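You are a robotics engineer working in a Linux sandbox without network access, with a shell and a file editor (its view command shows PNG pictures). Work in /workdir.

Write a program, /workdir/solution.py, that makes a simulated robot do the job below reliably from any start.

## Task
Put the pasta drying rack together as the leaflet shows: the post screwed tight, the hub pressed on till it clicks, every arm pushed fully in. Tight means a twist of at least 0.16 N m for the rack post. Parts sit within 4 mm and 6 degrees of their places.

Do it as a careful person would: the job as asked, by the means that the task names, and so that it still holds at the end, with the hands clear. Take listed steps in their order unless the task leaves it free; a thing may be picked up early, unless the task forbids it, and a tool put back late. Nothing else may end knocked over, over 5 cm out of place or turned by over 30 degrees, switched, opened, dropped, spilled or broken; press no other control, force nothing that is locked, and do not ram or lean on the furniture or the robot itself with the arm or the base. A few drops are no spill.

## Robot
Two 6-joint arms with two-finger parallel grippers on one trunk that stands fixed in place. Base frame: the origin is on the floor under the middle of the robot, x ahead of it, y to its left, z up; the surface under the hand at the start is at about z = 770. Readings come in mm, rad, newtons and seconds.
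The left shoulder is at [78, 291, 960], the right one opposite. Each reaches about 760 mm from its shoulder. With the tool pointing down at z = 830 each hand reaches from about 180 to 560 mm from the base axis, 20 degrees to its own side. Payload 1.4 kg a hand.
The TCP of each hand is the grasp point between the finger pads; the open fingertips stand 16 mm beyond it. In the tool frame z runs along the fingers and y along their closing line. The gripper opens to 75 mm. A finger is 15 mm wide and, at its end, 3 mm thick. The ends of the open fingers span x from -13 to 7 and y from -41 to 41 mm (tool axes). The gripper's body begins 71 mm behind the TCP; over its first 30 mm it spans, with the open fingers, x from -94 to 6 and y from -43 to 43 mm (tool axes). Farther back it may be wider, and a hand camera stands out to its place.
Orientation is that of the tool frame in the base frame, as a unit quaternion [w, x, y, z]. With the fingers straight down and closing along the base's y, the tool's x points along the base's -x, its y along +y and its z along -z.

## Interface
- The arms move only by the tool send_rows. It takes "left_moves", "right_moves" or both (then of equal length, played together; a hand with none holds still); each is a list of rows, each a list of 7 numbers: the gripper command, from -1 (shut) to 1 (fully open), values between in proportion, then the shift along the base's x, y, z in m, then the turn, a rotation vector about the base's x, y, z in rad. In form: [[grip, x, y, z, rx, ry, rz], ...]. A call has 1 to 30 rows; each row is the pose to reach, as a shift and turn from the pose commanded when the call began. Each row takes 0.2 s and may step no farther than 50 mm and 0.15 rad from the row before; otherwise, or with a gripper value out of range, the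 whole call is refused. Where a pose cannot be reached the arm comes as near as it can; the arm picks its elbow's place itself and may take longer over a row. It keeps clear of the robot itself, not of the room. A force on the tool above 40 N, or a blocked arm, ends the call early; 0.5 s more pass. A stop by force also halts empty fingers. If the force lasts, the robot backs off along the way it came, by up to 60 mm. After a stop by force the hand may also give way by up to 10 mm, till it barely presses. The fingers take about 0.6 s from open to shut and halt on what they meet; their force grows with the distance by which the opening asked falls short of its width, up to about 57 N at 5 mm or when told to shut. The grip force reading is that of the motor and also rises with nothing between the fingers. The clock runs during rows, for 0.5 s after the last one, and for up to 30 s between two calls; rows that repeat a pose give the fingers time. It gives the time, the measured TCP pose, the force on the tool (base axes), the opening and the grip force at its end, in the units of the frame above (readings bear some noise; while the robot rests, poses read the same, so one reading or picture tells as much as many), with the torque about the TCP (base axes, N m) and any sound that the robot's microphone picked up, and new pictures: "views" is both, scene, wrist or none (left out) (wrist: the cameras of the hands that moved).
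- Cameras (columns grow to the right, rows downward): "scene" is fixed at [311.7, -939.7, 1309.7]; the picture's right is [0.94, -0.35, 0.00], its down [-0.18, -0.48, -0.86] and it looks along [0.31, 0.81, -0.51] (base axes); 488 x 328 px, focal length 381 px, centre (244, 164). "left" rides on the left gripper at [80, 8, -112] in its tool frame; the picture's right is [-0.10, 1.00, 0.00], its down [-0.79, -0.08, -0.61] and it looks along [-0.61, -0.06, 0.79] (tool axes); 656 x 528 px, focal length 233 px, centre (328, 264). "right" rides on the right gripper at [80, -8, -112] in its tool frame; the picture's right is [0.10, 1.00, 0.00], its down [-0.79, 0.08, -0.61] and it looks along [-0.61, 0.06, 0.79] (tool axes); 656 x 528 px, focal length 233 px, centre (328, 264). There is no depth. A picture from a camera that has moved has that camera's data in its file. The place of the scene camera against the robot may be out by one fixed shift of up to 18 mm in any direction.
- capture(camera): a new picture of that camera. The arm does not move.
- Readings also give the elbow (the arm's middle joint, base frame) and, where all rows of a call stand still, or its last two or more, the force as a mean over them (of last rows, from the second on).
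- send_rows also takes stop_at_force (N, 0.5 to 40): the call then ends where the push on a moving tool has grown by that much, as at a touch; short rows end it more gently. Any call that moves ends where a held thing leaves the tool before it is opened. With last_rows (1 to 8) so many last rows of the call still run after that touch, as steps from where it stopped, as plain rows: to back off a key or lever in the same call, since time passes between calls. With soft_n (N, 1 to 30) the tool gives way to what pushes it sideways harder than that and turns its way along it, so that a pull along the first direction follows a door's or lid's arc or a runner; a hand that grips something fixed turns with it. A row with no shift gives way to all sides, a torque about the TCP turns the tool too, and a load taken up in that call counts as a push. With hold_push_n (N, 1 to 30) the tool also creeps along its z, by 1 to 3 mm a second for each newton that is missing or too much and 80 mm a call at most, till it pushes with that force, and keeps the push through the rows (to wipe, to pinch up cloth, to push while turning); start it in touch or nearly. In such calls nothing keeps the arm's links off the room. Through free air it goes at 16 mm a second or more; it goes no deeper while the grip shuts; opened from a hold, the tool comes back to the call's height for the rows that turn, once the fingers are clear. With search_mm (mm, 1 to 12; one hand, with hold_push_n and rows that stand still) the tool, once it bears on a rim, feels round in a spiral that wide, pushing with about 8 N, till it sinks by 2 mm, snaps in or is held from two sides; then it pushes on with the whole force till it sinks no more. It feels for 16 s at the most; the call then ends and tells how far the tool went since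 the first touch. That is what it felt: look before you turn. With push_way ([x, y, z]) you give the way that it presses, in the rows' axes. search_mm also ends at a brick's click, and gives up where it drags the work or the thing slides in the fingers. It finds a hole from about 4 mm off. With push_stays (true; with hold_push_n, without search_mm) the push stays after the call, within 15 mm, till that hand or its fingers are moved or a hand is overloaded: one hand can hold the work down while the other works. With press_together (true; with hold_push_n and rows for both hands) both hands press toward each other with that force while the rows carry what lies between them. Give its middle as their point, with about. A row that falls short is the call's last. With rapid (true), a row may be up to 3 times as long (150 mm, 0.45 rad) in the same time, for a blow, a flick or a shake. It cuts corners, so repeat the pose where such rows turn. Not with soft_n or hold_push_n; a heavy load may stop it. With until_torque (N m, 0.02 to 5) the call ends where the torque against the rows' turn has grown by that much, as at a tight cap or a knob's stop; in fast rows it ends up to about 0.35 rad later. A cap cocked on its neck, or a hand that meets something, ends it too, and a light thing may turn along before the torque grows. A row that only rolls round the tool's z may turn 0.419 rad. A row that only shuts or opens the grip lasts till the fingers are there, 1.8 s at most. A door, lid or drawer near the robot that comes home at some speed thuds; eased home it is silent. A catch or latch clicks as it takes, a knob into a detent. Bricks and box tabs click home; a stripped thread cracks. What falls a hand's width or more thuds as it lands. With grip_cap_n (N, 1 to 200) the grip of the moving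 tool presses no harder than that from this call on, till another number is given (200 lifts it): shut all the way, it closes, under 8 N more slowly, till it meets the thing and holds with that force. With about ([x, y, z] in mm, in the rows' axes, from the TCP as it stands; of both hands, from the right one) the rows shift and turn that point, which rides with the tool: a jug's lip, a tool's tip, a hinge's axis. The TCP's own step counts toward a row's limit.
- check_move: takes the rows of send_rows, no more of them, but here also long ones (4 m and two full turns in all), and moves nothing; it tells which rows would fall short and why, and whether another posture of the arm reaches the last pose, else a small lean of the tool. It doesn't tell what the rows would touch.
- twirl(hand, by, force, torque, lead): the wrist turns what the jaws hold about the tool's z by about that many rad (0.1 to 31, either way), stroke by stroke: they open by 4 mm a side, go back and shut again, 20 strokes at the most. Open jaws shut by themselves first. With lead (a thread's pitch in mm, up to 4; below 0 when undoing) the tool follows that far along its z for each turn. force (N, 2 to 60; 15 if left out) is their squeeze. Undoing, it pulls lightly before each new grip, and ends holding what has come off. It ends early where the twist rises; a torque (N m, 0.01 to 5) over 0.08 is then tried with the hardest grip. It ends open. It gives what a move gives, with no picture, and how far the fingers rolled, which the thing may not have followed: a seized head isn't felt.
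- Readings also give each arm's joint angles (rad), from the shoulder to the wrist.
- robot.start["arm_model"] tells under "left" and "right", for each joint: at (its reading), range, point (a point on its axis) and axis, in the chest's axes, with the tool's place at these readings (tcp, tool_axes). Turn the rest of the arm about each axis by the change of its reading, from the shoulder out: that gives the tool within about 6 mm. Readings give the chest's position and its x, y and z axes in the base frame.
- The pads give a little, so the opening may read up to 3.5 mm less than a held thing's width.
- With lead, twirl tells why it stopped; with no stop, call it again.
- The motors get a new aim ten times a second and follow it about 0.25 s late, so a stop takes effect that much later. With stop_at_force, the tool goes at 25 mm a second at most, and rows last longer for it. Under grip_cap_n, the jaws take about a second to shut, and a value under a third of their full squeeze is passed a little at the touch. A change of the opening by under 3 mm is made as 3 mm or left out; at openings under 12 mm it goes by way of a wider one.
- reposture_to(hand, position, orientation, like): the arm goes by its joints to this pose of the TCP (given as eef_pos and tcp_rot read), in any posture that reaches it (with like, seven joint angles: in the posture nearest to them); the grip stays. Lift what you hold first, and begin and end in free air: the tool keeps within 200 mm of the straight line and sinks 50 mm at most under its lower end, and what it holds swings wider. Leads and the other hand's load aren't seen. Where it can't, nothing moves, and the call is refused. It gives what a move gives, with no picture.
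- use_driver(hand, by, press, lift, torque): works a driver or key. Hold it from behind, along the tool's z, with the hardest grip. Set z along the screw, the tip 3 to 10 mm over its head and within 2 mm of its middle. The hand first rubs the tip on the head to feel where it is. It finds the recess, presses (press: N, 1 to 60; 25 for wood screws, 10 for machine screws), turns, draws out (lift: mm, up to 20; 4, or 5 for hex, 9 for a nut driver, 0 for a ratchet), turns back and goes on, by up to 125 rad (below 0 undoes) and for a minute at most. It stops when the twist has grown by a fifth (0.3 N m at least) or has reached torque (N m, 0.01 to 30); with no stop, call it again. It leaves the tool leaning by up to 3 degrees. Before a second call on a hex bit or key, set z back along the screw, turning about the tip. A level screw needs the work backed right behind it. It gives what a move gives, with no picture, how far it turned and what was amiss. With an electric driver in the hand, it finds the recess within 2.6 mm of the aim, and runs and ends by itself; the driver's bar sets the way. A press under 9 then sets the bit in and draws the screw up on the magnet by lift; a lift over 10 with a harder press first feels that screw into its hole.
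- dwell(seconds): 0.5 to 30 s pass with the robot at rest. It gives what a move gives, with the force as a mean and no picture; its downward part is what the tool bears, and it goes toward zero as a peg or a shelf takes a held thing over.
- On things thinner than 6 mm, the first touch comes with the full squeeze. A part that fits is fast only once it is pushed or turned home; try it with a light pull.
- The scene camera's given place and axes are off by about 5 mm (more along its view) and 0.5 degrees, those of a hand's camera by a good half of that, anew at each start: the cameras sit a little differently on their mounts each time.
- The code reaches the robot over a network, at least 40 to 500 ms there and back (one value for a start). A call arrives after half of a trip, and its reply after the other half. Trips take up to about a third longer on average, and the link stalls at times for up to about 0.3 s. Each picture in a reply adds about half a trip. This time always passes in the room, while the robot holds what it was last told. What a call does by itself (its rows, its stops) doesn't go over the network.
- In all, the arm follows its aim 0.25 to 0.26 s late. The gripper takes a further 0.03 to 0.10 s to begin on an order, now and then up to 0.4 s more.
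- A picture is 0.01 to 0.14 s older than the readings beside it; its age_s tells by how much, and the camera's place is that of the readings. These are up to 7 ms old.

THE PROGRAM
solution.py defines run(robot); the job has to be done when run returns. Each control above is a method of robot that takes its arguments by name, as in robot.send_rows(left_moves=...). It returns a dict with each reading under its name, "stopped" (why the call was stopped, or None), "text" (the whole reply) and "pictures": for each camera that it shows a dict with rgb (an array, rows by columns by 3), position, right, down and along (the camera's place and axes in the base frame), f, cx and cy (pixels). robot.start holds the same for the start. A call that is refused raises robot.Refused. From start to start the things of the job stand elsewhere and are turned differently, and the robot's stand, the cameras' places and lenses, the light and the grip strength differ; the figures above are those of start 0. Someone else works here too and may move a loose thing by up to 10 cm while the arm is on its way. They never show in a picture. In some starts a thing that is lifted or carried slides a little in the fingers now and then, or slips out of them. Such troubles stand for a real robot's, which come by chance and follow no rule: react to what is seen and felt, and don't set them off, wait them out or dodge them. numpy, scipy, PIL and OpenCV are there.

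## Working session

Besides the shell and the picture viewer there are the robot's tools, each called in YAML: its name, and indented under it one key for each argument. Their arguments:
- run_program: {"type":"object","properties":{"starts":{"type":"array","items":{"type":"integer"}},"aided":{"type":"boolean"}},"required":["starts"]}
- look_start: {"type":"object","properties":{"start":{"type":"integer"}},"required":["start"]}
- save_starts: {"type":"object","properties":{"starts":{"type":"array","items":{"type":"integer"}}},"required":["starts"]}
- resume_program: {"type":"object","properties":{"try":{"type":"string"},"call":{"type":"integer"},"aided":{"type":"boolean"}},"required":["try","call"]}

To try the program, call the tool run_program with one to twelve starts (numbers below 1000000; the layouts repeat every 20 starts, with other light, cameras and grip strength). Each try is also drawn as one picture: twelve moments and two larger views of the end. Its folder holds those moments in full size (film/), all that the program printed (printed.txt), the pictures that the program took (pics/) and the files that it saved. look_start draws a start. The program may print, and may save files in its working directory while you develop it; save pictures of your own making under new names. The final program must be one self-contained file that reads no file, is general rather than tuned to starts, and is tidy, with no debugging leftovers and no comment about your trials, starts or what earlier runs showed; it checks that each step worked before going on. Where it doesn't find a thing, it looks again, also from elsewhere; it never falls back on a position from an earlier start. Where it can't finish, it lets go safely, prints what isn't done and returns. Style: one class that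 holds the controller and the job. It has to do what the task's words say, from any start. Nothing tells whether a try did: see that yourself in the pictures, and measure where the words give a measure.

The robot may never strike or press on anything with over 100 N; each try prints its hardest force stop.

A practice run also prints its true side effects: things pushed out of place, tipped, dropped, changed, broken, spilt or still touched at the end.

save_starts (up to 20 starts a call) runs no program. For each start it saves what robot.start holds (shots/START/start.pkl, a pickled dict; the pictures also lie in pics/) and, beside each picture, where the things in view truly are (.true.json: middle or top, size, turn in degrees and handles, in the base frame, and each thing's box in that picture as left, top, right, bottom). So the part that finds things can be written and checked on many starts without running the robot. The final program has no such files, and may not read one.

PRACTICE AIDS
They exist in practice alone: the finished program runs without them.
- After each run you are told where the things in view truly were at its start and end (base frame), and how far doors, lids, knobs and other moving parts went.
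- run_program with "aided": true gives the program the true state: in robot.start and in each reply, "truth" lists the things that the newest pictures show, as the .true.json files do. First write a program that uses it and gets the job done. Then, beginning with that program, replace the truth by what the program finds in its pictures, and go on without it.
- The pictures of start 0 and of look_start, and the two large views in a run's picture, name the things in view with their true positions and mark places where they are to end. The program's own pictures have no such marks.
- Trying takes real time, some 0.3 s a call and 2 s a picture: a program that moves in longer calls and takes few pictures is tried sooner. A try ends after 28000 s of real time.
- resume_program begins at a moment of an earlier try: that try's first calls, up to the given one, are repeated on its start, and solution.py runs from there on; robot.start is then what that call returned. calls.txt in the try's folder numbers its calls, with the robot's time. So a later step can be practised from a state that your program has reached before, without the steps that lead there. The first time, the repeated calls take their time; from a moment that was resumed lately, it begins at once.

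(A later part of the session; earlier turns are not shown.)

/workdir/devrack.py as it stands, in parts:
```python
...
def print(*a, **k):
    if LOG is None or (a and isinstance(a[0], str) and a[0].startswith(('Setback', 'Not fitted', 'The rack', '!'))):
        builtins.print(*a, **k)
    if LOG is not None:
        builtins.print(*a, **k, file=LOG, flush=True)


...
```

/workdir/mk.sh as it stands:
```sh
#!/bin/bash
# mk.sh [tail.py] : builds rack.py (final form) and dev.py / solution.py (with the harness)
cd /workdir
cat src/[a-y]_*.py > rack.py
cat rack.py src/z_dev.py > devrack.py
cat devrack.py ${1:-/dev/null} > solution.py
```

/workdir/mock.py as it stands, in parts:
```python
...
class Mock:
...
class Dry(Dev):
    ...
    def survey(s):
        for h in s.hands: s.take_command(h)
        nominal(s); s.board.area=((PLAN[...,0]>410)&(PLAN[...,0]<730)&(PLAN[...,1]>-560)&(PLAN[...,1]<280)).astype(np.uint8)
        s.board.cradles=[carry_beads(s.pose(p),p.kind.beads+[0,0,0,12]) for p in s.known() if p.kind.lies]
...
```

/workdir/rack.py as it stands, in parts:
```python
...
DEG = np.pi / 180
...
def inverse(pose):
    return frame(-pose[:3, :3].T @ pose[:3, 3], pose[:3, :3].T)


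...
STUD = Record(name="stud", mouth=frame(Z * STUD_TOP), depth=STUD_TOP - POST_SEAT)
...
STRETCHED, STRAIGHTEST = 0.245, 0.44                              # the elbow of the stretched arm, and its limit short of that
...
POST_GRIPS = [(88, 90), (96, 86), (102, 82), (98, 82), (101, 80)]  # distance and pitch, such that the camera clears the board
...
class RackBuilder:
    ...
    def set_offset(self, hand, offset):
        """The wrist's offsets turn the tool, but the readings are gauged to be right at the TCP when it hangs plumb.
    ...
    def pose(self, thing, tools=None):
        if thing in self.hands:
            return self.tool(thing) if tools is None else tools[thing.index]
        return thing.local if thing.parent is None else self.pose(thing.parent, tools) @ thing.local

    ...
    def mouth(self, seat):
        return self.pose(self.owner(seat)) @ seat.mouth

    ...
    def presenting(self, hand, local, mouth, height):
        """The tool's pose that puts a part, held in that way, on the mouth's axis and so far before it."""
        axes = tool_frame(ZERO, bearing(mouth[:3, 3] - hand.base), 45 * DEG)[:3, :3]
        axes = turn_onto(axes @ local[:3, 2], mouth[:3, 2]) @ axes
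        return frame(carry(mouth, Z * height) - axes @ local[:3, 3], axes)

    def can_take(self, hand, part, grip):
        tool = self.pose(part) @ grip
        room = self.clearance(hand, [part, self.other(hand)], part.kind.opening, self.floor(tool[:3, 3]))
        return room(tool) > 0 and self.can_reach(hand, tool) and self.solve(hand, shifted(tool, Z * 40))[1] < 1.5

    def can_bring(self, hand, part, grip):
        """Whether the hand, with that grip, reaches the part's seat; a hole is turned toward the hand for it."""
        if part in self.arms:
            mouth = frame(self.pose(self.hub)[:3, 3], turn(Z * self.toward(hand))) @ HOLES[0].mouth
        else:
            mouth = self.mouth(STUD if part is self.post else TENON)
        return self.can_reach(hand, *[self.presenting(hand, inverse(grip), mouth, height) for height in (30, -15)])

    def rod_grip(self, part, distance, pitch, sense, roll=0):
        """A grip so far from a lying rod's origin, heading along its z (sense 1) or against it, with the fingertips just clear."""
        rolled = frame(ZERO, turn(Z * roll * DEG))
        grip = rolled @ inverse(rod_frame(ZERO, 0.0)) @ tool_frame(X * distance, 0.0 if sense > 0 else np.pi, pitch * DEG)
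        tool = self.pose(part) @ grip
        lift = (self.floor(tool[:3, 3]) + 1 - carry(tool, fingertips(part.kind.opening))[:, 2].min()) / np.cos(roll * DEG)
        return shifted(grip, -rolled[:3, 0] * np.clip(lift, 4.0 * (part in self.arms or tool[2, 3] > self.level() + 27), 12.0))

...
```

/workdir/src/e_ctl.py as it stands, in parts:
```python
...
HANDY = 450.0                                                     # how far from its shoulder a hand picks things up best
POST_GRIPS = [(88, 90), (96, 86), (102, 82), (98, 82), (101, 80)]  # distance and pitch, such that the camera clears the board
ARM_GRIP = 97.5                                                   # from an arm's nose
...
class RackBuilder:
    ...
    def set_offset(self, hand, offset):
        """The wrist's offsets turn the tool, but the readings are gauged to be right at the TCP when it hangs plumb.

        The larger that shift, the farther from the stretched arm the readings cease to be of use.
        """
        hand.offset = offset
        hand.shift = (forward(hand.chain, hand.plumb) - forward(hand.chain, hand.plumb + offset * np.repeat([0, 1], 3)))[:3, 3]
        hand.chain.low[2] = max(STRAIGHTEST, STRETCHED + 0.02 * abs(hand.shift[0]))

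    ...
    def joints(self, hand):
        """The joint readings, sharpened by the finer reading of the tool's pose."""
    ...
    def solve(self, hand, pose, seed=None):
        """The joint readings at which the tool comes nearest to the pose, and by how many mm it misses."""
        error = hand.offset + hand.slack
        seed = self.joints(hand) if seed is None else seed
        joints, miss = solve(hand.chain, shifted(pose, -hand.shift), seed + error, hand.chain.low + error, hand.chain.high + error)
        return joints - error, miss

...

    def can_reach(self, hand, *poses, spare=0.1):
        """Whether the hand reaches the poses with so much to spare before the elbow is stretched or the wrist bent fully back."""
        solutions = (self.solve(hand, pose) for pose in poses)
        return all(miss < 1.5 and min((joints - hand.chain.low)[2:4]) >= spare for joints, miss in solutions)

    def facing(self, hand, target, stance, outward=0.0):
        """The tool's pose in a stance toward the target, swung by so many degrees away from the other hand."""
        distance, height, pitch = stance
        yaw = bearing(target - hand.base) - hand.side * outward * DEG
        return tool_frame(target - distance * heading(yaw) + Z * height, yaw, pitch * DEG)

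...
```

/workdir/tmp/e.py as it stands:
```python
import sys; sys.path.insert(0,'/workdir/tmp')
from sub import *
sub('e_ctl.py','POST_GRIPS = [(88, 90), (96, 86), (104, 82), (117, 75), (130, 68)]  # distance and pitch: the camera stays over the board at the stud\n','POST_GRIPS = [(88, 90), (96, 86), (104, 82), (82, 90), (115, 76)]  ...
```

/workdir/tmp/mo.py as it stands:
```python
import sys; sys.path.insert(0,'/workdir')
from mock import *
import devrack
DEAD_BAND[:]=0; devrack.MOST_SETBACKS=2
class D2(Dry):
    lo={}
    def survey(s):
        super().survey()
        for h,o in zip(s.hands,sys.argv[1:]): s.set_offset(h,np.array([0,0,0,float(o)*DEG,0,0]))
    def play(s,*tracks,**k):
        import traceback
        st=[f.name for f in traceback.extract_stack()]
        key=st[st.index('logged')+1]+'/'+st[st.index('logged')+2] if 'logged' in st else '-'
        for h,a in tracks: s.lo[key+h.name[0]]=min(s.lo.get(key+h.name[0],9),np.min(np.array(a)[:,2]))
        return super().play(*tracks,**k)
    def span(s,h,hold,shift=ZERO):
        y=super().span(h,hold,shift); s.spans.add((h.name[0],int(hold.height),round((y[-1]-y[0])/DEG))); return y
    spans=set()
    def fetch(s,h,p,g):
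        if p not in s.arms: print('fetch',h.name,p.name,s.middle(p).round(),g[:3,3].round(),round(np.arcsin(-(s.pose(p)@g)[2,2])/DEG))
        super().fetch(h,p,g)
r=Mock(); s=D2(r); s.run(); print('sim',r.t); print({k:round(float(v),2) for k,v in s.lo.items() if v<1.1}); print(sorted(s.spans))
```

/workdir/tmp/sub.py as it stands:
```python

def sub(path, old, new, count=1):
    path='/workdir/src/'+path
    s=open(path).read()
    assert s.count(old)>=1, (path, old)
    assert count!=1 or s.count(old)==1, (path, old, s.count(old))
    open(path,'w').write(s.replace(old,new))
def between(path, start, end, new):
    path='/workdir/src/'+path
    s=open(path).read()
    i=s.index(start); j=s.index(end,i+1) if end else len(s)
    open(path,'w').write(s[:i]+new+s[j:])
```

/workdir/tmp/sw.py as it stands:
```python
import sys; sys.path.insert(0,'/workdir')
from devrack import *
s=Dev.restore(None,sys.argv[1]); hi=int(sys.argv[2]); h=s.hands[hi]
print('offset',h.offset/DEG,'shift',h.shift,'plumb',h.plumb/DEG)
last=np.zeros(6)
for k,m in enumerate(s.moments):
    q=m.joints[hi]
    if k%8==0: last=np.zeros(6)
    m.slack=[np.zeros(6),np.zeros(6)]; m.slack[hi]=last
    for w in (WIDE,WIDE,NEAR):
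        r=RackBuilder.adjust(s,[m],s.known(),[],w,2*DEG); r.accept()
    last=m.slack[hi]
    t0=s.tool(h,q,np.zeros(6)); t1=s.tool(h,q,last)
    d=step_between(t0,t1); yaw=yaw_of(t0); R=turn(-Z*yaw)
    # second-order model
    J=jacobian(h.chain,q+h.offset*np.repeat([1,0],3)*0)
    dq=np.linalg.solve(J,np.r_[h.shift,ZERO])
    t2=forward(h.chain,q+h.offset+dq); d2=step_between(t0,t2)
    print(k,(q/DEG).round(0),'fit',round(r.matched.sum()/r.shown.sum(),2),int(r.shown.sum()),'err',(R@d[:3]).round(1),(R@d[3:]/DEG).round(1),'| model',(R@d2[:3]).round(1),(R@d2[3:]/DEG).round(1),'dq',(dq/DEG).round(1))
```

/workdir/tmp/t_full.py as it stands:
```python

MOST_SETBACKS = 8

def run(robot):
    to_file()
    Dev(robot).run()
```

```bash
cd /workdir && python3 tmp/sw.py runs/040_start47/sweep.snap 1
```

```text
offset [-0.27 0 -0.08 5.87 -1.4 0.33] shift [24.38 -4.33 -5.67] plumb [-0.02 16.32 77.07 86.28 90 0.01]
0 [27 16 86 53 92 1] fit 0.9 612 err [1 -1.1 0.3] [0.1 -0.1 -0.1] | model [-0.4 0.1 -0.7] [0.2 -0.1 0] dq [-2.3 4.4 -4.4 -0.1 -1 -2.1]
1 [27 31 64 60 92 1] fit 0.9 687 err [0.5 -2 0.6] [0.1 0 -0.1] | model [-0.9 0.1 -0.9] [0.2 -0.1 0] dq [-2 5.3 -6.8 1.5 -0.8 -1.8]
2 [27 39 52 65 92 1] fit 0.9 724 err [-0.6 -2.7 -0.8] [0.2 0.1 -0.2] | model [-1.6 0 -1.3] [0.2 -0.1 0] dq [-1.8 6.3 -9.3 2.9 -0.8 -1.7]
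3 [27 43 44 67 92 1] fit 0.9 742 err [-1 -1.8 -0.4] [0 0.1 0] | model [-2.4 0 -1.8] [0.2 0 0] dq [-1.8 7.4 -11.6 4.1 -0.8 -1.6]
4 [27 45 40 69 92 1] fit 0.92 748 err [-1.7 -2.4 -1] [0.1 0.1 -0.1] | model [-3.1 0 -2.2] [0.2 0 0] dq [-1.8 8.3 -13.4 5 -0.8 -1.6]
5 [27 48 34 72 92 1] fit 0.89 756 err [-3.6 -2.9 -2.1] [0.1 0.4 -0.1] | model [-5.5 0.1 -3.6] [0.2 0 0] dq [-1.8 10.4 -17.7 7.3 -0.8 -1.6]
6 [27 51 30 74 92 1] fit 0.86 758 err [-4.6 -3.1 -3.7] [0.2 1.1 -0.1] | model [-8.7 0.1 -5.3] [0.2 0 0] dq [-1.7 12.6 -22.4 9.7 -0.8 -1.6]
7 [27 52 28 72 92 1] fit 0.8 771 err [-5.9 -4.5 -5.1] [0.3 1.5 0] | model [-11.5 0 -6.8] [0.2 0 0] dq [-1.7 14.2 -25.7 11.4 -0.8 -1.5]
8 [27 15 85 39 93 1] fit 0.24 690 err [-12.4 -13.1 11.8] [-0.4 -0.7 1.5] | model [-0.4 0 -0.7] [0.2 -0.1 0] dq [-2.2 4.4 -4.3 -0.2 -1.5 -1.7]
9 [27 30 65 44 92 1] fit 0.85 762 err [0.6 -1.6 0.7] [0 0.1 0] | model [-0.8 0 -0.9] [0.2 0 0] dq [-1.9 5.2 -6.6 1.3 -1.2 -1.4]
10 [27 38 52 49 92 1] fit 0.86 671 err [-0.2 -2.2 0.1] [0 0.1 0] | model [-1.5 0 -1.2] [0.2 0 0] dq [-1.8 6.2 -9.1 2.8 -1.2 -1.4]
11 [27 42 45 52 92 1] fit 0.86 613 err [-0.6 -2.2 -0.3] [0 0.2 0] | model [-2.2 0 -1.6] [0.2 0 0] dq [-1.8 7.2 -11.1 3.8 -1.2 -1.3]
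12 [27 45 40 55 92 1] fit 0.85 614 err [-1.7 -2.8 -1.6] [0 0.3 0] | model [-3.2 0 -2.2] [0.2 0 0] dq [-1.7 8.3 -13.3 5 -1.1 -1.3]
13 [27 48 35 56 92 1] fit 0.93 608 err [-2.6 -2.1 -2.4] [-0.1 0.6 0] | model [-4.8 0 -3] [0.2 0 0] dq [-1.7 9.8 -16.5 6.7 -1.1 -1.3]
14 [27 51 30 60 92 1] fit 0.88 633 err [-4.1 -2.7 -4.8] [0 1.2 0.3] | model [-8.8 0 -5.2] [0.2 0 0] dq [-1.7 12.6 -22.4 9.8 -1.1 -1.3]
15 [27 53 28 61 92 1] fit 0.78 710 err [-6 -3.9 -6.8] [0.2 1.8 0.5] | model [-11.2 0 -6.3] [0.2 0 0] dq [-1.7 14 -25.3 11.2 -1 -1.3]
```

```bash
cd /workdir && cat mock.py | head -90; python3 - <<'E'
import sys; sys.path.insert(0,'/workdir/tmp')
from sub import *
sub('e_ctl.py','hand.chain.low[2] = max(STRAIGHTEST, STRETCHED + 0.02 * abs(hand.shift[0]))','hand.chain.low[2] = STRAIGHTEST')
E
./mk.sh tmp/t_full.py; for o in "0 0" "-8.1 -5.9" "4.4 5.9" "-4.9 -3.1"; do echo "## $o"; python3 tmp/mo.py $o | grep -v "^  \[\|^== \|^level\|^f:"; done
```

```text
"""kinematic stand-in for the robot, for checking logic offline"""
import pickle,copy
from devrack import *
class Mock:
    class Refused(Exception): pass
    def __init__(s):
        s.start=pickle.load(open('/workdir/runs/025_start0/survey.pkl','rb'))[0]
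        st=s.start; chest=frame(st["chest position"],axes_from(*st["chest axes"]))
        s.ch={n:make_chain(st['arm_model'][n],chest) for n in('left','right')}
        s.q={n:np.array(st[n+'_joint angles'])[JOINTS] for n in s.ch}; s.gap={n:75. for n in s.ch}; s.t=0; s.pics=0; s.calls=0
        s.cmd={n:forward(s.ch[n],s.q[n]) for n in s.ch}; s.width=lambda n:0; s.extra='t: 0'
    def reply(s):
        o=dict(s.start); o['stopped']=None; o['text']=s.extra; s.t+=0.75; o['t']=round(s.t,1); s.calls+=1
        for n in s.ch:
            P=forward(s.ch[n],s.q[n]); o[n+'_joint angles']=np.insert(s.q[n],2,0); o[n+'_eef_pos']=P[:3,3]; o[n+'_tcp_rot']=np.roll(Rotation.from_matrix(P[:3,:3]).as_quat(),1); o[n+'_finger_gap']=s.gap[n]
        return o
    def reposture_to(s,hand,position,orientation,like):
        s.cmd[hand]=pose_from(position,orientation); return s.reply()
    def send_rows(s,left_moves=None,right_moves=None,views=None):
        for n,rows in (('left',left_moves),('right',right_moves)):
            if rows is None: continue
            assert 1<=len(rows)<=30; last=np.zeros(6)
            for r in rows:
                assert -1<=r[0]<=1
                st=np.array(r[1:])*[1000,1000,1000,1,1,1]
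                assert length(st[:3]-last[:3])<=50 and length(turn_of(turn(st[3:])@turn(last[3:]).T))<=0.15,(st,last); last=st
                P=nudged(s.cmd[n],st); s.q[n],miss=solve(s.ch[n],P,s.q[n],s.ch[n].low-.03,s.ch[n].high+.03); assert miss<1,miss
            s.cmd[n]=P; g=(r[0]+1)*37.5
            if g!=s.__dict__.get('g'+n): s.t+=0.6
            s.__dict__['g'+n]=g; s.gap[n]=max(g,s.width(n)); s.pics+=views=='wrist'
        s.t+=0.2*len(left_moves or right_moves); return s.reply()
def nominal(s):
    for a,y in zip(s.arms,(-526,-481,-436,-391,109,154,199,244)): a.local=rod_frame([442.5,y,13.7],0)
    s.post.local=rod_frame([445.2,-327,21.5],0); s.foot.local=frame([638,-140,0]); s.hub.local=frame([510,32,0])
    for p in s.parts: p.lost=False
class Dry(Dev):
    strokes=0
    def save(s,n): pass
    def survey(s):
        for h in s.hands: s.take_command(h)
        nominal(s); s.board.area=((PLAN[...,0]>410)&(PLAN[...,0]<730)&(PLAN[...,1]>-560)&(PLAN[...,1]<280)).astype(np.uint8)
        s.board.cradles=[carry_beads(s.pose(p),p.kind.beads+[0,0,0,12]) for p in s.known() if p.kind.lies]
    def look(s,hands,loose,*a):
        s.shoot(*hands)
        for p,_ in loose:
            if p.seat and p.parent in s.parts and p is not s.post: p.local=shifted(p.local,p.local[:3,2]*(s.depth(p)-p.seat.depth))
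        return []
    def close_on(s,h,w): s.robot.__dict__['w'+h.name]=w; s.robot.width=lambda n:s.robot.__dict__.get('w'+n,0); super().close_on(h,w)
    def twist(s,h): s.strokes+=1; return -1.2 if s.strokes>11 else 0
    def give(s,h,j,*a,**k): return np.zeros(6)
    def push(s,h,f):
        for d in super().push(h,f):
            if d>12 and s.held(h) is s.hub: s.heard='snap'
            yield d
    def travel(s,h,g):
        t=s.robot.t; s.low=1e9; s.room=s.clearance(h); super().travel(h,g); s.room=None
        if s.low<20: print('    travel',h.name,g[:3,3].round(),'least room',round(s.low),'s',round(s.robot.t-t,1))
    room=None
    def follow(s,h,path,**w):
        if s.room: s.low=min(s.room(s.tool(h,q)) for q in path)
        super().follow(h,path,**w)
if __name__=='__main__':
    DEAD_BAND[:]=0; import devrack; devrack.MOST_SETBACKS=2
    r=Mock(); s=Dry(r); t=time.time(); s.run(); print('sim',r.t,'pics',r.pics,'calls',r.calls,'cpu',time.time()-t)
## 0 0
fetch right post [549 -327 800] [0 0 88] 90
fetch right hub [510 32 799] [0 0 47] 56
The rack is put together.
sim 1005.6000000000023
{'stand_post/carrierr': 0.48, 'stand_post/enterr': 0.58, 'screw_post/take_holdr': 0.82, 'screw_post/stroker': 1.09, 'screw_post/set_openingr': 1.09, 'screw_post/swingr': 0.82, 'screw_post/observel': 0.96, 'screw_post/confirml': 0.96, 'bring_rack_near/walkl': 1.02, 'bring_rack_near/walkr': 0.82, 'seat_hub/enterr': 0.87, 'fit_arm/bring_holer': 0.87, 'fit_arm/enterl': 1.07, 'fit_arm/push_arml': 1.07, 'fit_arm/bring_holel': 0.8, 'inspect/let_gol': 1.1}
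[('l', 267, 70), ('r', 100, 130), ('r', 100, 140), ('r', 267, 110)]
## -8.1 -5.9
fetch right post [549 -327 800] [0 0 98] 82
fetch right hub [510 32 799] [0 0 47] 56
The rack is put together.
sim 999.2000000000029
{'stand_post/carrierr': 0.44, 'stand_post/enterr': 0.54, 'screw_post/take_holdr': 0.82, 'screw_post/stroker': 1.08, 'screw_post/set_openingr': 1.08, 'screw_post/swingr': 0.82, 'screw_post/observel': 0.76, 'screw_post/confirml': 0.76, 'bring_rack_near/walkl': 0.82, 'bring_rack_near/walkr': 0.82, 'seat_hub/carrierr': 1.0, 'seat_hub/enterr': 0.69, 'seat_hub/press_hubr': 0.99, 'place_rack/walkr': 0.99, 'fit_arm/bring_holer': 0.79, 'fit_arm/enterl': 0.75, 'fit_arm/push_arml': 0.75, 'fit_arm/bring_holel': 0.74, 'inspect/let_gol': 0.75, 'inspect/observel': 0.97}
[('l', 267, 45), ('r', 100, 120), ('r', 100, 135), ('r', 100, 140), ('r', 267, 105)]
## 4.4 5.9
fetch right post [549 -327 800] [0 0 88] 90
fetch right hub [510 32 799] [0 0 47] 56
The rack is put together.
sim 1005.8000000000027
{'stand_post/carrierr': 0.88, 'stand_post/enterr': 0.95, 'stand_post/enterl': 0.77, 'stand_post/confirml': 0.77, 'screw_post/retirel': 0.84, 'screw_post/take_holdr': 0.71, 'screw_post/swingr': 0.71, 'bring_rack_near/walkr': 0.71, 'seat_hub/carrierr': 1.09, 'seat_hub/enterr': 0.44, 'fit_arm/bring_holer': 0.74, 'fit_arm/bring_holel': 0.69}
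[('l', 267, 85), ('r', 100, 135), ('r', 100, 140), ('r', 267, 125)]
## -4.9 -3.1
fetch right post [549 -327 800] [0 0 102] 82
fetch right hub [510 32 799] [0 0 47] 56
The rack is put together.
sim 1002.0000000000024
{'stand_post/carrierr': 0.63, 'stand_post/enterr': 0.72, 'screw_post/take_holdr': 0.96, 'screw_post/swingr': 0.96, 'screw_post/observel': 0.74, 'screw_post/confirml': 0.74, 'bring_rack_near/walkl': 0.81, 'bring_rack_near/walkr': 0.78, 'seat_hub/carrierr': 1.09, 'seat_hub/enterr': 0.79, 'seat_hub/press_hubr': 1.06, 'place_rack/walkr': 1.06, 'fit_arm/bring_holer': 0.74, 'fit_arm/enterl': 0.88, 'fit_arm/push_arml': 0.88, 'fit_arm/bring_holel': 0.71, 'inspect/let_gol': 0.98}
[('l', 267, 60), ('r', 100, 120), ('r', 100, 140), ('r', 267, 110)]
```

```bash
cd /workdir && python3 - <<'E'
import sys; sys.path.insert(0,'/workdir/tmp')
from sub import *
sub('e_ctl.py','hand.chain.low[2] = STRAIGHTEST','hand.chain.low[2] = np.clip(STRETCHED + 0.016 * abs(hand.shift[0]), STRAIGHTEST, 0.6)')
between('e_ctl.py','    def can_reach(','    def facing(','''    def can_reach(self, hand, *poses, spare=0.1):
        """Whether the hand reaches the poses with so much to spare before the elbow is stretched or the wrist bent fully back."""
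        least = [max(STRAIGHTEST + spare, hand.chain.low[2] + 0.08), hand.chain.low[3] + spare]
        solutions = (self.solve(hand, pose) for pose in poses)
        return all(miss < 1.5 and all(joints[2:4] >= least) for joints, miss in solutions)

''')
E
sed -i 's/    spans=set()/    spans=set()\n    def check_way_round(s,h): pass\n    def put_down(s,h):\n        p=s.held(h); super().put_down(h); print("put",p.name,s.middle(p).round(),round(bearing(s.pose(p)[:3,2])\/DEG))/' tmp/mo.py
./mk.sh tmp/t_full.py; for o in "-8.1 -5.9" "4.4 5.9" "-4.9 -4.2" "0 -5" "0 -8" "7 8"; do echo "## $o"; python3 tmp/mo.py $o | grep -v "^  \[\|^== \|^level\|^f:"; done
```

```text
## -8.1 -5.9
fetch right post [549 -327 800] [0 0 101] 80
fetch right hub [510 32 799] [0 0 47] 56
The rack is put together.
sim 998.4500000000029
{'stand_post/carrierr': 0.6, 'stand_post/enterr': 0.68, 'screw_post/take_holdr': 0.82, 'screw_post/stroker': 1.08, 'screw_post/set_openingr': 1.08, 'screw_post/swingr': 0.82, 'screw_post/observel': 0.76, 'screw_post/confirml': 0.76, 'bring_rack_near/walkl': 0.82, 'bring_rack_near/walkr': 0.82, 'seat_hub/carrierr': 1.0, 'seat_hub/enterr': 0.69, 'seat_hub/press_hubr': 0.99, 'place_rack/walkr': 0.99, 'fit_arm/bring_holer': 0.79, 'fit_arm/enterl': 0.75, 'fit_arm/push_arml': 0.75, 'fit_arm/bring_holel': 0.74, 'inspect/let_gol': 0.75, 'inspect/observel': 0.97}
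[('l', 267, 45), ('r', 100, 120), ('r', 100, 135), ('r', 100, 140), ('r', 267, 105)]
## 4.4 5.9
fetch right post [549 -327 800] [0 0 88] 90
fetch right hub [510 32 799] [0 0 47] 56
The rack is put together.
sim 1005.0500000000027
{'stand_post/carrierr': 0.88, 'stand_post/enterr': 0.95, 'stand_post/enterl': 0.77, 'stand_post/confirml': 0.77, 'screw_post/retirel': 0.84, 'screw_post/take_holdr': 0.71, 'screw_post/swingr': 0.71, 'bring_rack_near/walkr': 0.71, 'seat_hub/carrierr': 1.09, 'seat_hub/enterr': 0.6, 'fit_arm/bring_holer': 0.74, 'fit_arm/bring_holel': 0.69}
[('l', 267, 85), ('r', 100, 135), ('r', 100, 140), ('r', 267, 125)]
## -4.9 -4.2
fetch right post [549 -327 800] [0 0 102] 82
fetch right hub [510 32 799] [0 0 47] 56
The rack is put together.
sim 1000.4500000000023
{'stand_post/carrierr': 0.53, 'stand_post/enterr': 0.63, 'screw_post/take_holdr': 0.91, 'screw_post/swingr': 0.91, 'screw_post/observel': 0.74, 'screw_post/confirml': 0.74, 'bring_rack_near/walkl': 0.81, 'bring_rack_near/walkr': 0.7, 'seat_hub/carrierr': 1.06, 'seat_hub/enterr': 0.75, 'seat_hub/press_hubr': 1.04, 'place_rack/walkr': 1.04, 'fit_arm/bring_holer': 0.86, 'fit_arm/enterl': 0.88, 'fit_arm/push_arml': 0.88, 'fit_arm/bring_holel': 0.71, 'inspect/let_gol': 0.98}
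[('l', 267, 60), ('r', 100, 120), ('r', 100, 140), ('r', 267, 105)]
## 0 -5
fetch right post [549 -327 800] [0 0 98] 82
fetch right hub [510 32 799] [0 0 47] 56
The rack is put together.
sim 998.6500000000025
{'stand_post/carrierr': 0.58, 'stand_post/enterr': 0.67, 'screw_post/take_holdr': 0.87, 'screw_post/swingr': 0.87, 'screw_post/observel': 0.96, 'screw_post/confirml': 0.96, 'bring_rack_near/walkl': 1.02, 'bring_rack_near/walkr': 0.87, 'seat_hub/carrierr': 1.03, 'seat_hub/enterr': 0.72, 'seat_hub/press_hubr': 1.02, 'place_rack/walkr': 1.02, 'fit_arm/bring_holer': 0.83, 'fit_arm/enterl': 1.07, 'fit_arm/push_arml': 1.07, 'fit_arm/bring_holel': 0.8, 'inspect/let_gol': 1.1}
[('l', 267, 70), ('r', 100, 120), ('r', 100, 135), ('r', 100, 140), ('r', 267, 105)]
## 0 -8
fetch right post [549 -327 800] [0 0 31] 90
put post [492 -160 795] 75
fetch right post [492 -160 795] [-1 0 88] 90
fetch right hub [510 32 799] [0 0 47] 48
The rack is put together.
sim 1023.2500000000028
{'stand_post/carrierr': 0.79, 'stand_post/enterr': 0.87, 'screw_post/take_holdr': 0.95, 'screw_post/stroker': 1.01, 'screw_post/set_openingr': 1.01, 'screw_post/swingr': 0.95, 'screw_post/observel': 0.96, 'screw_post/confirml': 0.96, 'bring_rack_near/walkl': 1.02, 'bring_rack_near/walkr': 0.93, 'seat_hub/enterr': 0.6, 'fit_arm/bring_holer': 0.85, 'fit_arm/enterl': 1.07, 'fit_arm/push_arml': 1.07, 'fit_arm/bring_holel': 0.8, 'inspect/let_gol': 1.1}
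[('l', 267, 70), ('r', 100, 115), ('r', 100, 130), ('r', 100, 140), ('r', 267, 95)]
## 7 8
fetch right post [549 -327 800] [0 0 104] 90
put post [492 -160 795] 75
fetch right post [492 -160 795] [-1 0 104] 90
put post [492 -160 794] 75
fetch right post [492 -160 794] [-2 0 104] 90
put post [492 -160 793] 75
    ['stand_post:1459', 'carrier:1452', 'choose:1269'] call 43
Setback: no hand can take the post as it lies.
    ['stand_post:1458', 'need:1447'] call 80
Setback: the foot has not been found.
Not fitted: post, hub, arm 1, arm 2, arm 3, arm 4, arm 5, arm 6, arm 7, arm 8.
sim 195.8
{'stand_post/carrierr': 0.77, '-r': 0.93, '-l': 0.9}
[]
```

```bash
cd /workdir && cat > tmp/pg3.py <<'E'
import sys; sys.path.insert(0,'/workdir')
from mock import *
r=Mock(); s=Dry(r); s.survey(); h=s.hands[1]
print(h.chain.low/DEG,h.chain.high/DEG)
for off in (-8,-5.9,0,5.9,8,10):
    s.set_offset(h,np.array([0,0,0,off*DEG,0,0]))
    print('off',off,'low',round(h.chain.low[2]/DEG))
    for d,p in POST_GRIPS+[(88,94),(88,98)]:
        g=s.rod_grip(s.post,d,p,1)
        a=s.solve(h,s.pose(s.post)@g)
        b=[s.solve(h,s.presenting(h,inverse(g),s.mouth(STUD),z)) for z in (30,-15)]
        print('  ',d,p,'take',(a[0][2:4]/DEG).round(),round(a[1],1),s.can_take(h,s.post,g),'bring',[((x[0][2:4]/DEG).round(),round(x[1],1)) for x in b],s.can_bring(h,s.post,g))
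E
python3 tmp/pg3.py
```

```text
[-146.28 -86.28 25.21 -86.28 3.72 -116.28] [171.28 116.28 173.28 86.28 176.28 116.28]
off -8 low 34
   88 90 take [34 78] 19.0 False bring [(array([102, -49]), 0.0), (array([101, -56]), 0.0)] True
   96 86 take [34 76] 13.4 False bring [(array([102, -55]), 0.0), (array([102, -61]), 0.0)] True
   102 82 take [34 73] 6.5 False bring [(array([103, -61]), 0.0), (array([102, -67]), 0.0)] True
   98 82 take [34 74] 4.0 False bring [(array([103, -61]), 0.1), (array([101, -68]), 0.0)] True
   101 80 take [34 73] 0.5 False bring [(array([103, -64]), 0.0), (array([101, -70]), 0.0)] True
   88 94 take [34 80] 29.6 False bring [(array([100, -42]), 0.0), (array([100, -49]), 0.0)] True
   88 98 take [34 81] 40.2 False bring [(array([98, -34]), 0.0), (array([99, -42]), 0.0)] True
off -5.9 low 34
   88 90 take [34 78] 13.3 False bring [(array([104, -53]), 0.0), (array([104, -59]), 0.0)] True
   96 86 take [34 75] 7.8 False bring [(array([105, -58]), 0.0), (array([104, -65]), 0.0)] True
   102 82 take [34 73] 0.9 False bring [(array([106, -64]), 0.0), (array([104, -71]), 0.0)] True
   98 82 take [37 71] 0.0 False bring [(array([105, -65]), 0.0), (array([104, -71]), 0.0)] True
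   101 80 take [43 67] 0.0 True bring [(array([105, -68]), 0.0), (array([104, -74]), 0.0)] True
   88 94 take [34 79] 23.9 False bring [(array([103, -45]), 0.0), (array([103, -52]), 0.0)] True
   88 98 take [34 81] 34.5 False bring [(array([101, -38]), 0.0), (array([102, -45]), 0.0)] True
off 0 low 25
   88 90 take [39 73] 0.0 True bring [(array([112, -62]), 0.0), (array([111, -69]), 0.0)] True
   96 86 take [46 65] 0.0 True bring [(array([112, -68]), 0.0), (array([112, -75]), 0.0)] True
   102 82 take [54 58] 0.0 True bring [(array([113, -74]), 0.0), (array([112, -81]), 0.1)] False
   98 82 take [56 57] 0.0 True bring [(array([113, -74]), 0.0), (array([112, -81]), 0.1)] False
   101 80 take [59 53] 0.0 True bring [(array([113, -77]), 0.0), (array([111, -84]), 0.0)] False
   88 94 take [25 82] 4.2 False bring [(array([110, -54]), 0.0), (array([111, -62]), 0.0)] True
   88 98 take [25 84] 14.7 False bring [(array([108, -46]), 0.0), (array([109, -54]), 0.0)] True
off 5.9 low 34
   88 90 take [56 59] 0.0 True bring [(array([118, -70]), 0.0), (array([118, -78]), 0.0)] True
   96 86 take [61 53] 0.0 True bring [(array([119, -76]), 0.0), (array([119, -84]), 0.1)] False
   102 82 take [67 47] 0.0 True bring [(array([120, -82]), 0.0), (array([118, -86]), 6.5)] False
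   98 82 take [69 46] 0.0 True bring [(array([119, -83]), 0.0), (array([118, -86]), 7.7)] False
   101 80 take [71 43] 0.0 True bring [(array([120, -86]), 0.0), (array([118, -86]), 13.1)] False
   88 94 take [45 68] 0.0 True bring [(array([117, -62]), 0.0), (array([117, -70]), 0.0)] True
   88 98 take [34 76] 2.9 False bring [(array([115, -54]), 0.0), (array([116, -63]), 0.0)] True
off 8 low 34
   88 90 take [61 55] 0.0 True bring [(array([120, -73]), 0.0), (array([121, -81]), 0.0)] False
   96 86 take [65 49] 0.0 True bring [(array([121, -79]), 0.0), (array([121, -86]), 1.0)] False
   102 82 take [70 43] 0.0 True bring [(array([122, -85]), 0.1), (array([120, -86]), 11.9)] False
   98 82 take [72 42] 0.0 True bring [(array([122, -86]), 0.0), (array([120, -86]), 13.1)] False
   101 80 take [75 39] 0.0 True bring [(array([122, -86]), 4.3), (array([120, -86]), 18.5)] False
   88 94 take [51 63] 0.0 True bring [(array([119, -65]), 0.0), (array([120, -73]), 0.0)] True
   88 98 take [39 73] 0.0 False bring [(array([117, -57]), 0.0), (array([118, -66]), 0.0)] True
off 10 low 34
   88 90 take [65 51] 0.0 True bring [(array([123, -75]), 0.0), (array([123, -84]), 0.0)] False
   96 86 take [69 46] 0.0 True bring [(array([123, -81]), 0.0), (array([123, -86]), 5.8)] False
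   102 82 take [74 40] 0.0 True bring [(array([124, -86]), 2.0), (array([122, -86]), 16.6)] False
   98 82 take [75 39] 0.0 True bring [(array([124, -86]), 3.3), (array([122, -86]), 17.9)] False
   101 80 take [78 36] 0.0 True bring [(array([123, -86]), 8.7), (array([122, -86]), 23.3)] False
   88 94 take [56 59] 0.0 True bring [(array([121, -67]), 0.0), (array([122, -76]), 0.0)] True
   88 98 take [45 68] 0.0 True bring [(array([119, -59]), 0.0), (array([120, -68]), 0.1)] True
```

```bash
cd /workdir && python3 - <<'E'
import sys; sys.path.insert(0,'/workdir/tmp')
from sub import *
sub('e_ctl.py','POST_GRIPS = [(88, 90), (96, 86), (102, 82), (98, 82), (101, 80)]  # distance and pitch, such that the camera clears the board','POST_GRIPS = [(88, 90), (96, 86), (102, 82), (98, 82), (101, 80), (88, 94)]   # distance and pitch, so that the camera clears the board')
E
grep -n "look lr.*arm\|push \|^== \|!" runs/037_start43/log.txt | sed -n '/fit_arm/,$p' | cut -c1-260
```

```text
77:== fit_arm call 195 t 479.6 rack [494.54 -47.79 780.99]
94:  [232] look lr x1  arm 2:0.69 e17/19 [0.3 0.2 -0.3 0.2 0 0] AT [-3.8 -3.9 30.6] tilt [0.3 -0.2] foot:0.36 e54/123 [-0.2 -0.6 0 0 0 0] slack [0.2, 0.1] 
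97:  [235] look lr x1  arm 2:0.34 e14/14 [0 0 0 0.1 0 0] AT [-0.1 1.5 5] tilt [0.2 0] foot:0.23 e31/137 [0 0.1 0 0 0 0] slack [0.2, 0.2] 
99:  [241] push 3:1.7 6:1.5 8.5:1.6 10:1.5 12:12.0
100:  [245] push 10:20.9 10:21.4 10:21.5 11:21.4
101:  [249] look lr x1  arm 2:0.21 e7/17 [5.1 0.6 1.1 -0.3 1.7 0] AT [-0.6 -0.1 -20.7] tilt [2.5 -0.4] foot:0.34 e52/116 [-0.2 -0.7 0 0 0 0] slack [0.2, 0.2] 
102:== fit_arm call 249 t 571.9 rack [490.64 -47.38 780.99]
113:  [274] look lr x1  arm 3:0.56 e18/19 [0 0.1 0 0.2 -0.1 0] AT [-0.4 -3.3 31.2] tilt [-0.4 0.2] foot:0.29 e48/125 [1.1 0.3 0 0 0 -0.1] slack [0.2, 0.1] 
116:  [277] look lr x1  arm 3:0.86 e14/14 [0 0 0.1 0 0 0] AT [0 -2.4 5.1] tilt [-0.1 0.1] foot:0.24 e41/139 [0 0.1 0 0 0 0] slack [0.2, 0.1] 
118:  [280] push 3:2.5 6:6.2
119:  [284] push 10:15.9 10:21.4 10:21.6 11:21.4
120:  [288] look lr x1  arm 3:0.16 e6/18 [3.2 0.5 1 -0.2 1.9 0] AT [-0.6 0.1 -20.8] tilt [2.5 -0.4] foot:0.36 e65/134 [0.3 -0.4 0 0 0 0] slack [0.2, 0.2] 
121:== fit_arm call 288 t 641.2 rack [485.76 -46.51 780.99]
131:  [312] look lr x1  arm 4:0.79 e14/20 [0.2 0.2 -0.3 0.2 0 0] AT [-0.2 -2.8 31] tilt [0.1 -0.5] foot:0.56 e70/123 [0.9 0 0 0 0 0.6] slack [0.2, 0.2] 
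134:  [315] look lr x1  arm 4:0.64 e14/15 [0.1 -0.1 -0.1 0 0 0] AT [-1.3 -0.3 4.1] tilt [0 0.2] foot:0.52 e46/138 [-0.1 -0.2 0 0 0 0] slack [0.2, 0.1] 
136:  [321] push 3:1.7 6:1.7 8.5:1.6 10:1.7 12:1.9
138:  [325] look lr x1  arm 4:0.92 e14/15 [-0.1 0 0.1 0 -0.1 0] AT [-1.9 -0.3 4.1] tilt [0.2 -0.1] foot:0.24 e36/139 [0 0.4 0 0 0 0] slack [0.2, 0.2] 
140:  [329] push 3:2.3 6:2.2 8.5:5.7
141:  [333] push 10:11.8 10:19.0 10:21.3 11:21.3
142:  [337] look lr x1  arm 4:0.16 e7/18 [4.4 0.2 1 -0.1 1.6 0] AT [-0.6 -0.4 -20.6] tilt [2.5 -0.5] foot:0.35 e66/135 [0.1 0.6 0 0 0 -0.1] slack [0.2, 0.2] 
143:== fit_arm call 337 t 724.6 rack [487.71 -49.44 780.99]
157:  [365] look lr x1  arm 1:0.37 e15/20 [0.4 0 -0.7 0 -0.1 0] AT [-0.2 -2.9 29.1] tilt [-0.1 0] foot:0.49 e39/120 [-0.8 0.4 0 0 0 0] slack [0.3, 0.2] 
160:  [368] look lr x1  arm 1:0.88 e15/15 [0 -0.1 0.2 0 0 0] AT [0.1 0.4 5.2] tilt [-0.3 0.4] foot:0.33 e32/133 [0.2 -0.1 0 0 0 0] slack [0.4, 0.2] 
162:  [373] push 3:2.1 6:2.1 8.5:2.0 10:7.7
163:  [377] push 10:16.3 10:21.2 10:21.4 11:21.3
164:  [381] look lr x1  arm 1:0.04 e4/19 [3 1.7 0.5 0 1.8 0] AT [-0.4 -1.3 -21] tilt [2.5 -0.2] foot:0.28 e49/127 [-0.5 0.2 0 0 0 0] slack [0.2, 0.2] 
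165:== fit_arm call 381 t 804.0 rack [488.05 -48.31 780.99]
179:  [413] look lr x1  arm 5:0.25 e14/27 [0 0.1 -0.2 0.1 -0.2 0] AT [-3.2 -1.8 29.2] tilt [-0.1 -0.2] foot:0.33 e59/123 [0.4 -0.4 0 0 0 0.2] slack [0.3, 0.2] 
182:  [416] look lr x1  arm 5:0.25 e13/22 [0 -0.1 0.5 -0.1 0 0] AT [0.7 -0.6 6.2] tilt [0 0.1] foot:0.25 e31/136 [-0.4 0.1 0 0 0 0] slack [0.2, 0.2] 
184:  [418] push 3:4.5
185:  [422] push 10:10.7 10:19.4 10:19.8 11:19.8
186:  [426] look lr x1  arm 5:0.33 e8/18 [5 0.2 0 0.2 1.7 0] AT [-0.7 -0.7 -20.6] tilt [2.5 0.1] foot:0.48 e105/130 [0.1 -0.5 0 0 0 0.1] slack [0.4, 0.2] 
187:== fit_arm call 426 t 887.5 rack [475.16 -51.5 780.99]
202:  [455] look lr x1  arm 6:0.26 e15/28 [0.1 -0.1 0.5 -0.1 -0.3 0] AT [5.4 1.5 29.1] tilt [-1.2 -0.4] foot:0.30 e39/110 [1.4 2.4 0 0 0 -0.3] slack [0.3, 0.2] 
205:  [458] look lr x1  arm 6:0.25 e13/22 [0 0 0.3 -0.1 0 0] AT [1 1.6 6] tilt [0 0] foot:0.27 e24/125 [-0.2 -0.2 0 0 0 -0.1] slack [0.3, 0.4] 
207:  [462] push 3:2.9 6:2.7 8.5:5.9
208:  [466] push 10:12.8 10:18.6 10:19.4 11:19.2
209:  [470] look lr x1  arm 6:0.05 e4/18 [2.9 0.1 -0.5 0 1.8 0] AT [-0.6 -0.7 -20.7] tilt [2.4 0.6] foot:0.29 e33/125 [0.3 0.2 0 0 0 -0.2] slack [0.3, 0.2] 
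210:== fit_arm call 470 t 970.0 rack [477.71 -52.32 780.99]
227:  [505] look lr x1  arm 7:0.30 e14/19 [0.3 -0.1 -0.3 0 -0.3 0] AT [6.8 1 26.5] tilt [-1 -0.6] foot:0.29 e32/116 [-0.9 0 0 0 0 0.2] slack [0.6, 0.3] 
230:  [508] look lr x1  arm 7:0.29 e14/21 [0.1 0.1 0.1 0.1 0.1 0] AT [1.5 -1 5] tilt [-0.2 0.4] foot:0.31 e38/129 [0 0.2 0 0 0 -0.1] slack [0.6, 0.3] 
232:  [513] push 3:1.7 6:1.5 8.5:1.6 10:8.3
233:  [517] push 10:17.8 10:20.9 10:20.9 11:20.9
234:  [521] look lr x1  arm 7:0.34 e7/18 [6.9 -0.9 0.5 0.7 1.3 0] AT [-0.5 -1 -21] tilt [2.6 0] foot:0.47 e63/96 [-0.1 0 0 0 0 0.2] slack [0.8, 0.3] 
235:== fit_arm call 521 t 1064.5 rack [475.5 -44.89 780.99]
243:== fit_arm call 539 t 1104.3 rack [472.31 -45.39 780.99]
254:  [561] look lr x1  arm 8:0.23 e12/27 [-0.4 0.3 0 0.2 -0.3 0] AT [6.4 2.8 29.3] tilt [-1.3 -0.2] foot:0.25 e34/110 [-1.2 -1 0 0 0 -0.3] slack [0.2, 0.4] 
257:  [564] look lr x1  arm 8:0.25 e12/21 [0.2 -0.1 1 -0.2 0 0] AT [0.8 -0.5 6.6] tilt [-0.1 0.4] foot:0.25 e22/125 [0.3 0.4 0 0 0 -0.1] slack [0.4, 0.4] 
259:  [569] push 3:0.8 6:0.6 8.5:0.4 10:3.9
260:  [573] push 10:10.2 10:17.8 10:19.2 11:19.4
261:  [577] look lr x1  arm 8:0.15 e6/17 [4.7 0 -0.1 -0.2 2.1 0] AT [-0.4 -0.4 -20] tilt [2.5 0.5] foot:0.37 e64/121 [-1.3 0.2 0 0 0 0] slack [0.2, 0.3] 
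262:== inspect call 577 t 1177.0 rack [479.16 -49.19 780.99]
264:  [583] look lr x49  foot:0.60 e67/107 [0.8 -0.7 0 0 0 -0.7] arm 1:0.45 e1/9 [0.2 -2.8 0 2.9 0.2 0] AT [-0.5 -0.2 -20.8] tilt [2.7 -3.1] arm 2:0.78 e7/7 [-0.1 0.6 0.2 -0.6 -0.2 0] AT [-0.4 -0.3 -20.5] tilt [2.3 0.2] slack [0.2, 0.2] 
```

```bash
cd /workdir; ls runs/037_start43 | head -80 | tr '\n' ' '; cat lk.py
```

```text
c0000_survey.snap c0016_stand_post.snap c0046_screw_post.snap c0123_bring_rack_near.snap c0145_seat_hub.snap c0176_place_rack.snap c0195_fit_arm.snap c0249_fit_arm.snap c0288_fit_arm.snap c0337_fit_arm.snap c0381_fit_arm.snap c0426_fit_arm.snap c0470_fit_arm.snap c0521_fit_arm.snap c0539_fit_arm.snap c0577_inspect.snap calls.txt film film.png l0019.snap l0023.snap l0029.snap l0032.snap l0035.snap l0045.snap l0050.snap l0056.snap l0062.snap l0068.snap l0074.snap l0080.snap l0086.snap l0092.snap l0098.snap l0104.snap l0110.snap l0116.snap l0123.snap l0126.snap l0133.snap l0139.snap l0148.snap l0150.snap l0154.snap l0157.snap l0160.snap l0176.snap l0181.snap l0184.snap l0190.snap l0199.snap l0202.snap l0207.snap l0212.snap l0215.snap l0221.snap l0224.snap l0226.snap l0230.snap l0232.snap l0235.snap l0249.snap l0253.snap l0257.snap l0260.snap l0265.snap l0268.snap l0272.snap l0274.snap l0277.snap l0288.snap l0292.snap l0296.snap l0299.snap l0304.snap l0306.snap l0310.snap l0312.snap l0315.snap l0325.snap """lk.py run call [crop-radius] : redo a look offline and draw the fitted edges"""
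import sys,glob
from devrack import *
from PIL import Image
def load(run,call):
    f=glob.glob(f'/workdir/runs/{run.rstrip("/")}{"" if run.endswith("/") else "*"}/l{int(call):04d}.snap')[0]
    s=Dev.restore(None,f); s.save=lambda n:0; s.play=lambda *a,**k:0
    return s
def draw(s,hands,parts,focus=None,rad=90,S=3,dots=True):
    m=RackBuilder.shoot(s,*hands); tools=s.tools_at(m); ims=[]
    for h,v in m.views:
        back=inverse(tools[h.index]@h.mount); allp=parts+[p for p in s.known() if p not in parts]
        poses=back@np.array([s.pose(p,tools) for p in allp]+tools)
        body,pts,found,n,clear,w=mark_edges(v,[p.kind.shape for p in allp]+m.grippers,poses,len(parts),2)
        uv=project(np.einsum('nij,nj->ni',poses[body,:3,:3],pts[:,:3])+poses[body,:3,3],v.f,v.centre)
        ok=(np.abs(np.sum((uv-found)*n,1))<1)&(clear>.3)
        im=cv2.resize(s.now['pictures'][h.name]['rgb'].astype(np.uint8),None,fx=S,fy=S,interpolation=cv2.INTER_CUBIC)
        if dots:
          for p,g in zip(uv,ok): cv2.circle(im,tuple(((p+0.5)*S*16-8).astype(int).tolist()),14,(0,0,255) if g else (255,0,0),-1,cv2.LINE_AA,4)
        if focus is not None:
            c=np.clip(project(carry(back,focus),v.f,v.centre),rad,v.size-rad); im=im[int((c[1]-rad)*S):int((c[1]+rad)*S),int((c[0]-rad)*S):int((c[0]+rad)*S)]
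        ims.append(im)
    return ims
def tile(ims,out='tmp/a.png',W=1400):
    x=y=h=w=0;pos=[]
    for im in ims:
        if x+im.shape[1]>W and x: x=0;y+=h;h=0
        pos.append((x,y));x+=im.shape[1];h=max(h,im.shape[0]);w=max(w,x)
    o=Image.new('RGB',(w,y+h))
    for im,p in zip(ims,pos):o.paste(Image.fromarray(im),p)
    o.save(out)
if __name__=='__main__':
    ims=[]; rad=int(sys.argv[2])
    for a in sys.argv[3:]:
        s=load(sys.argv[1],a); s.n=int(a); hands,loose,widths,measured=s.spec
        loose=[(next(q for q in s.parts if q.name==p.name),d) for p,d in loose]
        s.look(hands,loose,widths,measured); p=loose[-1][0] if loose[-1][0] is not s.foot else loose[0][0]
        focus=s.pose(p)[:3,3] if p.seat else s.middle(p)
        if p is s.foot and s.hub.parent is s.post: focus=s.middle(s.hub)
        ims+=draw(s,hands,measured or s.known(),focus if rad else None,rad,max(1,round(230/rad)) if rad else 1)
    tile(ims)
```

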